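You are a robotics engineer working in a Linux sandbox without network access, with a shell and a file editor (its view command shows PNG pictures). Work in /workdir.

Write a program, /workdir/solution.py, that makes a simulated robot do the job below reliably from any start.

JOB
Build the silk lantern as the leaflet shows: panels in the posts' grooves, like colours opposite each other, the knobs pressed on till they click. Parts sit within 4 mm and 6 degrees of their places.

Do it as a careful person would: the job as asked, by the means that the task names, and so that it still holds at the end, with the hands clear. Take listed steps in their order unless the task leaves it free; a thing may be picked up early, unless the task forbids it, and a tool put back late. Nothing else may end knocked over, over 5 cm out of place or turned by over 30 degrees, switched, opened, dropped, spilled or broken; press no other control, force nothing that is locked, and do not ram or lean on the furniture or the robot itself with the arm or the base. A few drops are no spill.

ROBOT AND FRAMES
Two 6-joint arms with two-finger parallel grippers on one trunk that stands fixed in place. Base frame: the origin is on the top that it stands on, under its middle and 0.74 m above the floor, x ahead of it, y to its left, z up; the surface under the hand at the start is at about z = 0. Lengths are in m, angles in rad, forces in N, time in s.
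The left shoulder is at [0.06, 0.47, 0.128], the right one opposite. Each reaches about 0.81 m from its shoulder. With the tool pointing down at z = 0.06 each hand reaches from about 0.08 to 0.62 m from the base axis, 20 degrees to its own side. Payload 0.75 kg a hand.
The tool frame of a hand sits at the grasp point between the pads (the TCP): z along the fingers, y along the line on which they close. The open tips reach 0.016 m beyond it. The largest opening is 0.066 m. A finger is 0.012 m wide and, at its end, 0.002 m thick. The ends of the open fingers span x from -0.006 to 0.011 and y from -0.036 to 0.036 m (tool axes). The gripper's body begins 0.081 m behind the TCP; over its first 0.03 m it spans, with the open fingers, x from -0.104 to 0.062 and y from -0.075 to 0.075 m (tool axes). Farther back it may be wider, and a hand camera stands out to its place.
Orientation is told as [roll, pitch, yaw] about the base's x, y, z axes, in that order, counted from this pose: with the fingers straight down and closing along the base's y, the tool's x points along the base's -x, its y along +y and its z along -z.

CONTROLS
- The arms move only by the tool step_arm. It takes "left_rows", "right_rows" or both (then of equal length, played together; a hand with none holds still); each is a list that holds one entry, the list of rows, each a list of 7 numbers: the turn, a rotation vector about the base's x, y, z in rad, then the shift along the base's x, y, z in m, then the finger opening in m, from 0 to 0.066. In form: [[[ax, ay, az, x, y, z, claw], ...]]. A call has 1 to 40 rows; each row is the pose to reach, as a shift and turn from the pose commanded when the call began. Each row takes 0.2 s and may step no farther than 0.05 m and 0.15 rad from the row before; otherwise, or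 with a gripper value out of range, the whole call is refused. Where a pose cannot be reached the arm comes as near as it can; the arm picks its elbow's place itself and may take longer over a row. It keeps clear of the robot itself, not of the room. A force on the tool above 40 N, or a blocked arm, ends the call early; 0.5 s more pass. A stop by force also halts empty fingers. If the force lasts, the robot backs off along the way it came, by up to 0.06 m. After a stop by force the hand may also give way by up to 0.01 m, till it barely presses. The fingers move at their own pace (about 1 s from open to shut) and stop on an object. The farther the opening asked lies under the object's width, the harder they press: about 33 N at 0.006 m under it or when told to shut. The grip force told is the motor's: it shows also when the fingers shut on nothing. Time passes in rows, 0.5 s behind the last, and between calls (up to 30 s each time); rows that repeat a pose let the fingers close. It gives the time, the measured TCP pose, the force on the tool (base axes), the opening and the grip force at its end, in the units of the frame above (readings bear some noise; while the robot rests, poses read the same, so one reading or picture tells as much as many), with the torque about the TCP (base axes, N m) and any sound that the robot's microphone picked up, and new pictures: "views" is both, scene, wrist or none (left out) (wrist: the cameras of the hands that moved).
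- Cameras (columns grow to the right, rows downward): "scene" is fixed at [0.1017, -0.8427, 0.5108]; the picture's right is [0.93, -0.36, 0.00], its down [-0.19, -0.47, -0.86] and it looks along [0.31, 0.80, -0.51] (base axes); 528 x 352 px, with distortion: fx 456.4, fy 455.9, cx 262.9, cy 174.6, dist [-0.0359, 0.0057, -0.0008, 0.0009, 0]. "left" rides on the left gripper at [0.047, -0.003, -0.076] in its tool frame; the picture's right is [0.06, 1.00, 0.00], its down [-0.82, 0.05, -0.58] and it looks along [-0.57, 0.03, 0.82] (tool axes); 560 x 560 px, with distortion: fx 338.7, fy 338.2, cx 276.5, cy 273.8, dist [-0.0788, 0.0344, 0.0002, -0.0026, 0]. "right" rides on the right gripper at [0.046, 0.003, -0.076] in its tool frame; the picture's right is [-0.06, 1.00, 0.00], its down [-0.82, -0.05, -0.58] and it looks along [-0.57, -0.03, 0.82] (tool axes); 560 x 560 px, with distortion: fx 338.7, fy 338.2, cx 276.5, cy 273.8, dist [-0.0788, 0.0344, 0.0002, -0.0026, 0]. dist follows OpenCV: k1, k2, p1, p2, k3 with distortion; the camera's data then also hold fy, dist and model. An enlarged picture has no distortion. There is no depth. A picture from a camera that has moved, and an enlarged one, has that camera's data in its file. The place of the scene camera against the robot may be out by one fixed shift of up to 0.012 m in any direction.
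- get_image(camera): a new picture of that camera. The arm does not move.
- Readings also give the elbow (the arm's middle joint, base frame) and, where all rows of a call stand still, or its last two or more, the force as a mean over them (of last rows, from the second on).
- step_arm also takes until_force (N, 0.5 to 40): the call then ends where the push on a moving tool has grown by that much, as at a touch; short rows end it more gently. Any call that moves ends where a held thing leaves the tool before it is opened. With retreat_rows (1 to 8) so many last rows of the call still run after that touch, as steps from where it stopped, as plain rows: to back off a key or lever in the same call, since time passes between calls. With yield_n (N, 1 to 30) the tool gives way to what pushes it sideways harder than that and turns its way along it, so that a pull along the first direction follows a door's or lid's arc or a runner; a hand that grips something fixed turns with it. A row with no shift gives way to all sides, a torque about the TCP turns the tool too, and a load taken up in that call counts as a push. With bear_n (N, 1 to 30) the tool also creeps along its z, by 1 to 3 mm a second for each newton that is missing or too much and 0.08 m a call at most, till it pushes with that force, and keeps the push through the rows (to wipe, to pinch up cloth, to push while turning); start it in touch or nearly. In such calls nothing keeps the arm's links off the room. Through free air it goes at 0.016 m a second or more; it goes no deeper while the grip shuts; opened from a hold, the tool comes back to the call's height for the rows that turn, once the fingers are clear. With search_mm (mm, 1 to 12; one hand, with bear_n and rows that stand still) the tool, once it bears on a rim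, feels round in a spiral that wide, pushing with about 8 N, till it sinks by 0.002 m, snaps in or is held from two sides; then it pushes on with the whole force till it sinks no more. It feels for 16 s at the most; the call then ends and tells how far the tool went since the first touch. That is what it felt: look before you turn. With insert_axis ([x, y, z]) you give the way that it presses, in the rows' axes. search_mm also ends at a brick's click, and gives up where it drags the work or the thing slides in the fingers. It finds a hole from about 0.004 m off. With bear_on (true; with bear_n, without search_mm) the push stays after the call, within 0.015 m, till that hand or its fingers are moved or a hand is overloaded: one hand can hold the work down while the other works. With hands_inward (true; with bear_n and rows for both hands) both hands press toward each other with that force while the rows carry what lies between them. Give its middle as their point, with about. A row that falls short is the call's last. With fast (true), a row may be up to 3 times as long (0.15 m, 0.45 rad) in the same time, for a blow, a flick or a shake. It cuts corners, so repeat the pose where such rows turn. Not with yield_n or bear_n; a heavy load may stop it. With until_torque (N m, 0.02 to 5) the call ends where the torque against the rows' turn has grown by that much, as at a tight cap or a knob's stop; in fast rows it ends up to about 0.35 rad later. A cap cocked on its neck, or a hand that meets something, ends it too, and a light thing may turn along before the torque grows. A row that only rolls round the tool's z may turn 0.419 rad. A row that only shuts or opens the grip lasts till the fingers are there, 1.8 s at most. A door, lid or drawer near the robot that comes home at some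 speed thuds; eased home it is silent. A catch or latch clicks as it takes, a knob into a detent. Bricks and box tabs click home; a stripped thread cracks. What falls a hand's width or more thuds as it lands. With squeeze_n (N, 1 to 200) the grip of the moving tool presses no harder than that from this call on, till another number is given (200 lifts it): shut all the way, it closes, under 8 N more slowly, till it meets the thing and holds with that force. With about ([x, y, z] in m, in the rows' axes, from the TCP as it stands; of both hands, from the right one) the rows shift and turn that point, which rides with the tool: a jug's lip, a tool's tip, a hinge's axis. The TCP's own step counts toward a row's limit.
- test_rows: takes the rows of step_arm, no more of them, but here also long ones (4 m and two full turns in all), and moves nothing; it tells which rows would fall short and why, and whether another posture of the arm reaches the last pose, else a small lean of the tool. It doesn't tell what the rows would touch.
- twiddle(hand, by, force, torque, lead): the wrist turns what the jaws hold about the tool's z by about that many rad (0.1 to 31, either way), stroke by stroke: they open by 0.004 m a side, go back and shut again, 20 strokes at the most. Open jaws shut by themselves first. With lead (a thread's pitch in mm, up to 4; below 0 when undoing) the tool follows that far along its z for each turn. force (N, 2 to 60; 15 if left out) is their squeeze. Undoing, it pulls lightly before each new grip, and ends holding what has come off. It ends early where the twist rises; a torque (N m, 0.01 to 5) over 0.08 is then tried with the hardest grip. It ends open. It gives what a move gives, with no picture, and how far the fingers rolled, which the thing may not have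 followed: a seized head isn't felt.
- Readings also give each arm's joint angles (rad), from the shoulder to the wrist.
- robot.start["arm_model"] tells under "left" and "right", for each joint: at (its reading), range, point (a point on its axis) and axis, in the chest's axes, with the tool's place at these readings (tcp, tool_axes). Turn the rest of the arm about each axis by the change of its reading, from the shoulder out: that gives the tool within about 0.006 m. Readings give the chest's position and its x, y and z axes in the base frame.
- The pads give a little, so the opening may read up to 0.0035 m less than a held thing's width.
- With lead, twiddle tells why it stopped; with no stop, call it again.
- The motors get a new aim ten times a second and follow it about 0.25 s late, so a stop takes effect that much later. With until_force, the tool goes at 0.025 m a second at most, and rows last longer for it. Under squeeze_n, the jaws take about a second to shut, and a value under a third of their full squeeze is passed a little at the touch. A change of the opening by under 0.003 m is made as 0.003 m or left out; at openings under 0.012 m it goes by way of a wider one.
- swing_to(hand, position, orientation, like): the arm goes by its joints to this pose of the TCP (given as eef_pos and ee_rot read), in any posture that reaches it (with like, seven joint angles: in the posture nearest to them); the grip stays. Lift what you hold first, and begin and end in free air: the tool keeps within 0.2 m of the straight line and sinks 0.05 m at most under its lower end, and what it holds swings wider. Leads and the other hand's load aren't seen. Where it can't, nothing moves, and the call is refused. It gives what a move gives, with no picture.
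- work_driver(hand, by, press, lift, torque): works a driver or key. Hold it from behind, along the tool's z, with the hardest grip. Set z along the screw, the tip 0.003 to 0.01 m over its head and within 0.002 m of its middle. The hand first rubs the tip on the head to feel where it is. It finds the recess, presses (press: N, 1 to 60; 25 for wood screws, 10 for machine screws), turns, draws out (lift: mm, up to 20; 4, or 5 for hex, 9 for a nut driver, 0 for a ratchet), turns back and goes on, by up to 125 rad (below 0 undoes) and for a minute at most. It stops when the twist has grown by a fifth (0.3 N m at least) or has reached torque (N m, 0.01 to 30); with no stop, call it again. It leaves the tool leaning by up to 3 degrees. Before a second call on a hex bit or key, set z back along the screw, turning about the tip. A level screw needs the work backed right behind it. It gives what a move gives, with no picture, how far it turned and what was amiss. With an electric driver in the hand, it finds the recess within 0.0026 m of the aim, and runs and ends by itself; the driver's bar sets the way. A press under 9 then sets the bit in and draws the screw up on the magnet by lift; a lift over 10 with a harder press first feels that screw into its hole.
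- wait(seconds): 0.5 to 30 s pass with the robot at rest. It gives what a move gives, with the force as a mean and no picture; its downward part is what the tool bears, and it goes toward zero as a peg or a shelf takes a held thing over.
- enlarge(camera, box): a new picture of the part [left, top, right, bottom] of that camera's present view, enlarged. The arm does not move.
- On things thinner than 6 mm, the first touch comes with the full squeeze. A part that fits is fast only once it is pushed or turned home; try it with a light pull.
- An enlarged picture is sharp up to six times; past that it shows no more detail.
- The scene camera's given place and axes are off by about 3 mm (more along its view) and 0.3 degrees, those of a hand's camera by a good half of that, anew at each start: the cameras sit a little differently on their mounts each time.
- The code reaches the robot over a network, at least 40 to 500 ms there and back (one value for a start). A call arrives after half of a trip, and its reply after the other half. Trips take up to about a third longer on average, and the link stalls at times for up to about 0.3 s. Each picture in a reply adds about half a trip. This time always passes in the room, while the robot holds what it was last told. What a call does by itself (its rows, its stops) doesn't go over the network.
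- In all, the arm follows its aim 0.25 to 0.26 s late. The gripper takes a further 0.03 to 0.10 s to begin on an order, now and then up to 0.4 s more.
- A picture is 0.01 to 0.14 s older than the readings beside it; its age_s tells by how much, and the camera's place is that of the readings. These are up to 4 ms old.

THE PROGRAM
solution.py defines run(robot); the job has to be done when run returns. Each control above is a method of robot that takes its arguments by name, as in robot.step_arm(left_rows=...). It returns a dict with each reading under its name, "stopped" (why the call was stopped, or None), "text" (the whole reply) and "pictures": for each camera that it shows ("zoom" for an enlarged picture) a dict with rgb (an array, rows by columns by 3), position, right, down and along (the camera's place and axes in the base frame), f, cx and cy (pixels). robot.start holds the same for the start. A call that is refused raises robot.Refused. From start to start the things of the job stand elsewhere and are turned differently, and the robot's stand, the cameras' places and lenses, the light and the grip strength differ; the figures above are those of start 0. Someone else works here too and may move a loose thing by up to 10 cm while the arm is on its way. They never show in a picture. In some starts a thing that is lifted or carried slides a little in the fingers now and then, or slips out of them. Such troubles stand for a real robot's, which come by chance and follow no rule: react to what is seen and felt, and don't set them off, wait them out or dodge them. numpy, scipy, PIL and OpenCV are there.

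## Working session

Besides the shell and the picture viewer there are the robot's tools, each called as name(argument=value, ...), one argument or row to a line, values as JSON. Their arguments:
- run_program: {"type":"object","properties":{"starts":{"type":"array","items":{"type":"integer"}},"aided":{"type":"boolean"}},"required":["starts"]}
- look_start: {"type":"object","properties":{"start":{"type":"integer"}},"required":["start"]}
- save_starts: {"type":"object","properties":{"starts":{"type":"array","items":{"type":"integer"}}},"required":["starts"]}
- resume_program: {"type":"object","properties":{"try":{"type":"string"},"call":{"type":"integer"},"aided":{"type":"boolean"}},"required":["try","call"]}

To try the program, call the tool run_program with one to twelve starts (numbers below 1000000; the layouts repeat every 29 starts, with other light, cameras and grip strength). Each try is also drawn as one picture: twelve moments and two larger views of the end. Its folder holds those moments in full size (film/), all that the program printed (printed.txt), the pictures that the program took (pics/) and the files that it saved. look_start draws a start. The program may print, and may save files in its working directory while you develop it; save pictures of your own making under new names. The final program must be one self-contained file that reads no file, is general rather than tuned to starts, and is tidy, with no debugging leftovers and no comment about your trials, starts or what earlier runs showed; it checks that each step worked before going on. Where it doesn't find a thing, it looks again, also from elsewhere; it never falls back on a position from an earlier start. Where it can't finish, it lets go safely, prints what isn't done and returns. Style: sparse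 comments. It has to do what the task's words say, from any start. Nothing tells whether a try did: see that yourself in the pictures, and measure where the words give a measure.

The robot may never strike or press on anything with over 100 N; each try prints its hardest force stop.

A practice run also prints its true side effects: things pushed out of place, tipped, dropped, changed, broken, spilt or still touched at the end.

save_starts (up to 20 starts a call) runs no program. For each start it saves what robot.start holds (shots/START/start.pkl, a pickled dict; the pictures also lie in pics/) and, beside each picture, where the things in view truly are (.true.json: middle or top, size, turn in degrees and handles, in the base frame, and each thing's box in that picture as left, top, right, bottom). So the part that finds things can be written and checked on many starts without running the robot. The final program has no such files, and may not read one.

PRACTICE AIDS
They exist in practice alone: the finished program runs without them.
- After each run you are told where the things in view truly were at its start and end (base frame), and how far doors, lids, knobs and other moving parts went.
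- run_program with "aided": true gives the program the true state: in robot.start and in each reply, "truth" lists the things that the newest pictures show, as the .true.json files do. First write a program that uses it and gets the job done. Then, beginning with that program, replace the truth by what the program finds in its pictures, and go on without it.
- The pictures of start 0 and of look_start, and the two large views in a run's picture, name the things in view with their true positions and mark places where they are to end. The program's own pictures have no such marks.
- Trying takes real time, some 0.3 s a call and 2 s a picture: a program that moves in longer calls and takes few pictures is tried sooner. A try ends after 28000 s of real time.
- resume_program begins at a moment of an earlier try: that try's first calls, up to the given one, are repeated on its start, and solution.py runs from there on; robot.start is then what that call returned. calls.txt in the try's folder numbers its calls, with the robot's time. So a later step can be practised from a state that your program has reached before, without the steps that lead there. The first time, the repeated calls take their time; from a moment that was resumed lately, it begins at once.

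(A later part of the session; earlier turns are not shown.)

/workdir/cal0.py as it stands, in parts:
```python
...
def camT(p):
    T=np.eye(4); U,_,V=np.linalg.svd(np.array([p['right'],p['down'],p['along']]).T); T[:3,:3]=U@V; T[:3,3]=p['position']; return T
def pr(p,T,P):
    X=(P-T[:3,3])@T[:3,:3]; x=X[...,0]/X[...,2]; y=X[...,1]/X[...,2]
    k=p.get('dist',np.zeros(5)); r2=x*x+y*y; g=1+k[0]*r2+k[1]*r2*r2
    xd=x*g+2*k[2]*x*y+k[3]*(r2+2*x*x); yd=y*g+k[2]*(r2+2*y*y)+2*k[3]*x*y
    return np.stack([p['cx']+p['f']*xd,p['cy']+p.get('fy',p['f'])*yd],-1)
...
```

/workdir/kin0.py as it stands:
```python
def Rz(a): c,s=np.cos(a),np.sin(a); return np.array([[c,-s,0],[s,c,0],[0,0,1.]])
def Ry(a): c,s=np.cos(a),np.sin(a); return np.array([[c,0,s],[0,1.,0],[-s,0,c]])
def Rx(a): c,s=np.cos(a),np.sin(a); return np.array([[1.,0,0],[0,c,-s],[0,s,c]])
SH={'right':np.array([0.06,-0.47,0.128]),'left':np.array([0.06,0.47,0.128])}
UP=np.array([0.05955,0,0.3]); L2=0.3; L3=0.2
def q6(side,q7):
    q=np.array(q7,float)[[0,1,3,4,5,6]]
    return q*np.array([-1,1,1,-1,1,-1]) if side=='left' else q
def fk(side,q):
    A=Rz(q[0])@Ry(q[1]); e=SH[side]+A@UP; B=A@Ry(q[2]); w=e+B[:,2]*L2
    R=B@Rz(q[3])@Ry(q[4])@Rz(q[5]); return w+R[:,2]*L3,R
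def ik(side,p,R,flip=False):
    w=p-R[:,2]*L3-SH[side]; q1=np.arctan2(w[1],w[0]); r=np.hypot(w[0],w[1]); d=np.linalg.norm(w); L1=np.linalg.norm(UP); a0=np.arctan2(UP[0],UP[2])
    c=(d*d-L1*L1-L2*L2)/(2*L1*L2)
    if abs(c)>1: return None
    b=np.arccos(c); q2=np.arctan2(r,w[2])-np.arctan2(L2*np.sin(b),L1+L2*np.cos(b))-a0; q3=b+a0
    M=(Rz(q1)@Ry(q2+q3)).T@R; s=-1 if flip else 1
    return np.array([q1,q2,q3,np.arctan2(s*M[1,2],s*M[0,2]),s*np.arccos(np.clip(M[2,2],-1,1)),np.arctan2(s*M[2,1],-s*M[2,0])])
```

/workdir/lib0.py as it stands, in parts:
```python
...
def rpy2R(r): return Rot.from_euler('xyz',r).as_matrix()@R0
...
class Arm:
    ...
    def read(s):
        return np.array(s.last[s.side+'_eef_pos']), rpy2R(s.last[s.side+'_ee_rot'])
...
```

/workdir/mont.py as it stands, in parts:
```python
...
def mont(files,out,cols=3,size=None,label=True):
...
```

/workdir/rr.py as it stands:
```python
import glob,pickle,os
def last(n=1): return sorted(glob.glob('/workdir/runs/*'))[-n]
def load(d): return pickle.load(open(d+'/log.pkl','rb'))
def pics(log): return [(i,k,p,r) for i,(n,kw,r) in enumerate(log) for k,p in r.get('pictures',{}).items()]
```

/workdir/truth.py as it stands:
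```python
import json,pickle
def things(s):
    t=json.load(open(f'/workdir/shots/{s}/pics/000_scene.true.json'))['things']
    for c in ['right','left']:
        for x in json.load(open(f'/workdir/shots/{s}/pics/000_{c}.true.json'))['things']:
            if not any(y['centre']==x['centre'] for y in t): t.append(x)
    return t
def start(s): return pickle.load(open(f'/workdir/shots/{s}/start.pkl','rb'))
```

View /workdir/runs/006_start0/film.png

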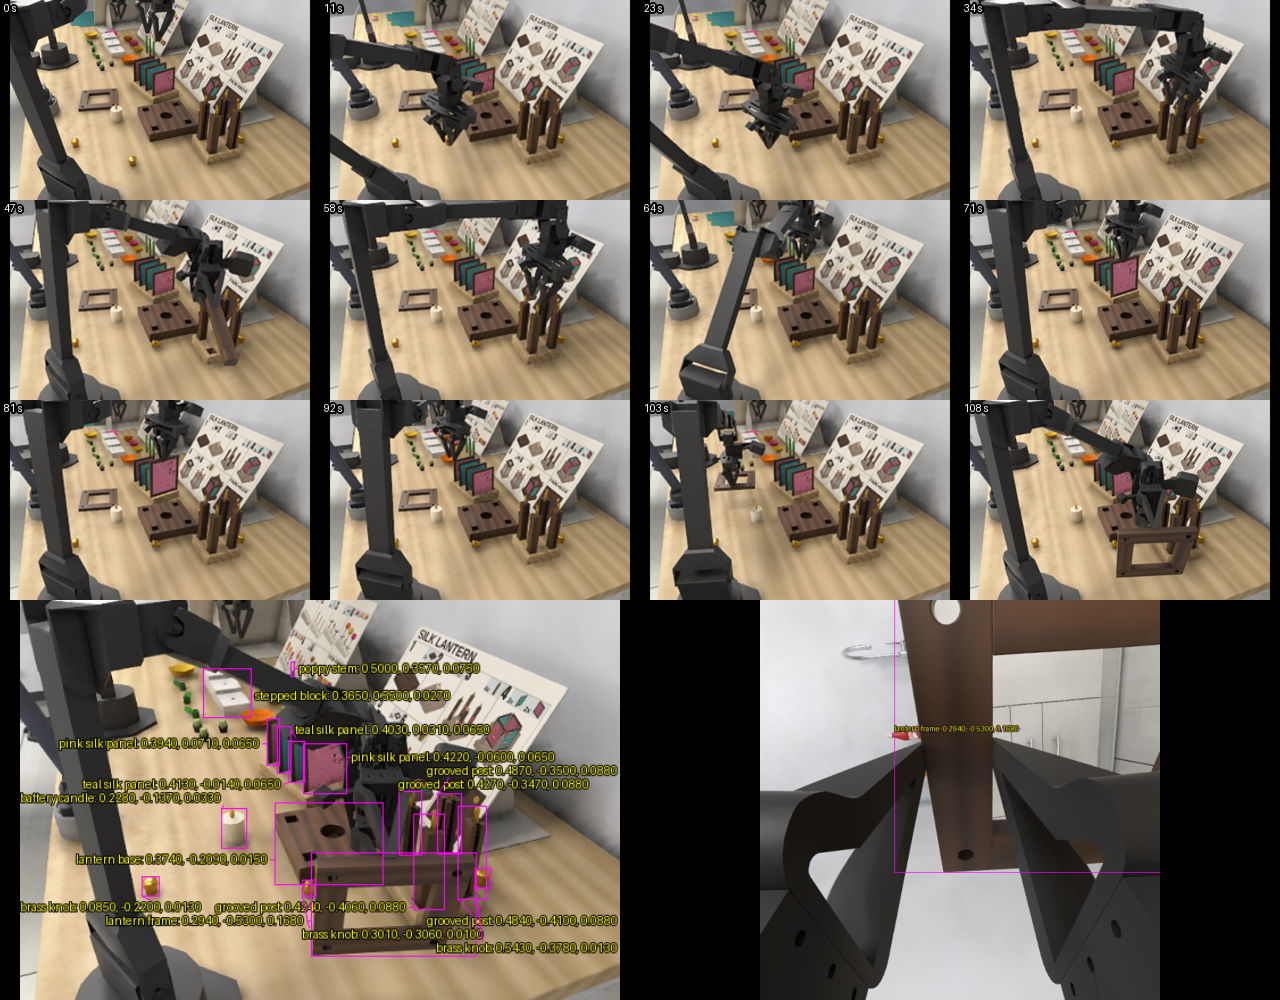

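```bash
cd /workdir; cat > c3.py <<'E'
exec(open('cal0.py').read())
from scipy.optimize import minimize
from truth import start
L=load('runs/006_start0'); D=[]
def toolcam(p,r,side='right'):
    W=np.eye(4); W[:3,:3]=rpy2R(r[side+'_ee_rot']); W[:3,3]=r[side+'_eef_pos']; return np.linalg.inv(W)@camT(p)
for i,k,p,r in pics(L):
    if k=='right' and i in (0,6,8,24,44,68,46): D.append((p,toolcam(p,r),r['right_opening']))
print([d[2] for d in D]); 
C=np.mean([d[1] for d in D],0); print(C.round(4), np.std([d[1][:3,3] for d in D],0))
# tip corners over starts
for side in ['right','left']:
  for s in range(0,29,3):
    d=start(s); p=d['pictures'][side]; im=p['rgb'].astype(int); g=im.mean(2)
    m=((im.max(2)-im.min(2)<22)&(g<95)).astype(np.uint8); m=cv2.morphologyEx(m,cv2.MORPH_OPEN,np.ones((3,3)))
    n,lab=cv2.connectedComponents(m); o=[]
    for seed,sg in (((270,60),1),((270,500),-1)):
        ys,xs=np.nonzero(lab==lab[seed]); k=np.argmax(sg*xs-ys*0.8); o.append((int(xs[k]),int(ys[k])))
    T=toolcam(p,d,side); print(side,s,o,pr(p,T,np.array([[.006,-.033,.016],[.006,.033,.016]])).round(0).tolist())
ims=[]
for p,T,op in [D[0],D[2],D[3]]:
    im=(255*(p['rgb']/255.)**0.5).astype(np.uint8); im=np.ascontiguousarray(im)
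    for sg in (-1,1):
        for z in (0.016,0,-0.02,-0.04,-0.06):
            u=pr(p,T,np.array([[x,sg*op/2,z] for x in np.arange(-0.02,0.0301,0.01)]))
            for k,v in enumerate(u): cv2.circle(im,(int(v[0]),int(v[1])),2,(255,0,0) if k==2 else (0,255,0),-1)
    ims.append(im)
mont(ims,'v/a.png',3)
E
python3 c3.py
```

```text
[0.0659, 0.05, 0.0196, 0.0448, 0.0304, 0.0036, 0.0547]
[[-0.06   -0.8167 -0.574   0.0458]
 [ 0.9982 -0.0499 -0.0334  0.0032]
 [-0.0014 -0.575   0.8182 -0.0753]
 [ 0.      0.      0.      1.    ]] [1.76187821e-04 2.67202403e-04 4.48534396e-05]
right 0 [(164, 203), (369, 196)] [[160.0, 212.0], [386.0, 200.0]]
right 3 [(163, 212), (380, 200)] [[164.0, 212.0], [389.0, 199.0]]
right 6 [(163, 212), (382, 200)] [[166.0, 213.0], [391.0, 201.0]]
right 9 [(167, 203), (385, 195)] [[164.0, 216.0], [388.0, 204.0]]
right 12 [(160, 198), (394, 183)] [[166.0, 213.0], [392.0, 201.0]]
right 15 [(164, 210), (353, 162)] [[165.0, 217.0], [388.0, 205.0]]
right 18 [(196, 215), (390, 193)] [[164.0, 211.0], [389.0, 198.0]]
right 21 [(163, 215), (388, 202)] [[160.0, 212.0], [386.0, 200.0]]
right 24 [(158, 202), (326, 172)] [[163.0, 216.0], [387.0, 204.0]]
right 27 [(159, 210), (385, 198)] [[165.0, 211.0], [390.0, 199.0]]
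left 0 [(166, 192), (393, 206)] [[166.0, 204.0], [387.0, 216.0]]
left 3 [(157, 192), (321, 246)] [[162.0, 203.0], [384.0, 215.0]]
left 6 [(159, 194), (388, 208)] [[161.0, 198.0], [384.0, 211.0]]
left 9 [(162, 197), (387, 210)] [[165.0, 194.0], [389.0, 207.0]]
left 12 [(162, 193), (384, 207)] [[159.0, 198.0], [382.0, 211.0]]
left 15 [(159, 192), (386, 205)] [[165.0, 194.0], [390.0, 207.0]]
left 18 [(156, 191), (393, 205)] [[164.0, 202.0], [386.0, 214.0]]
left 21 [(161, 193), (392, 207)] [[166.0, 203.0], [387.0, 216.0]]
left 24 [(163, 202), (371, 194)] [[168.0, 197.0], [392.0, 210.0]]
left 27 [(163, 191), (388, 204)] [[163.0, 202.0], [385.0, 214.0]]
```

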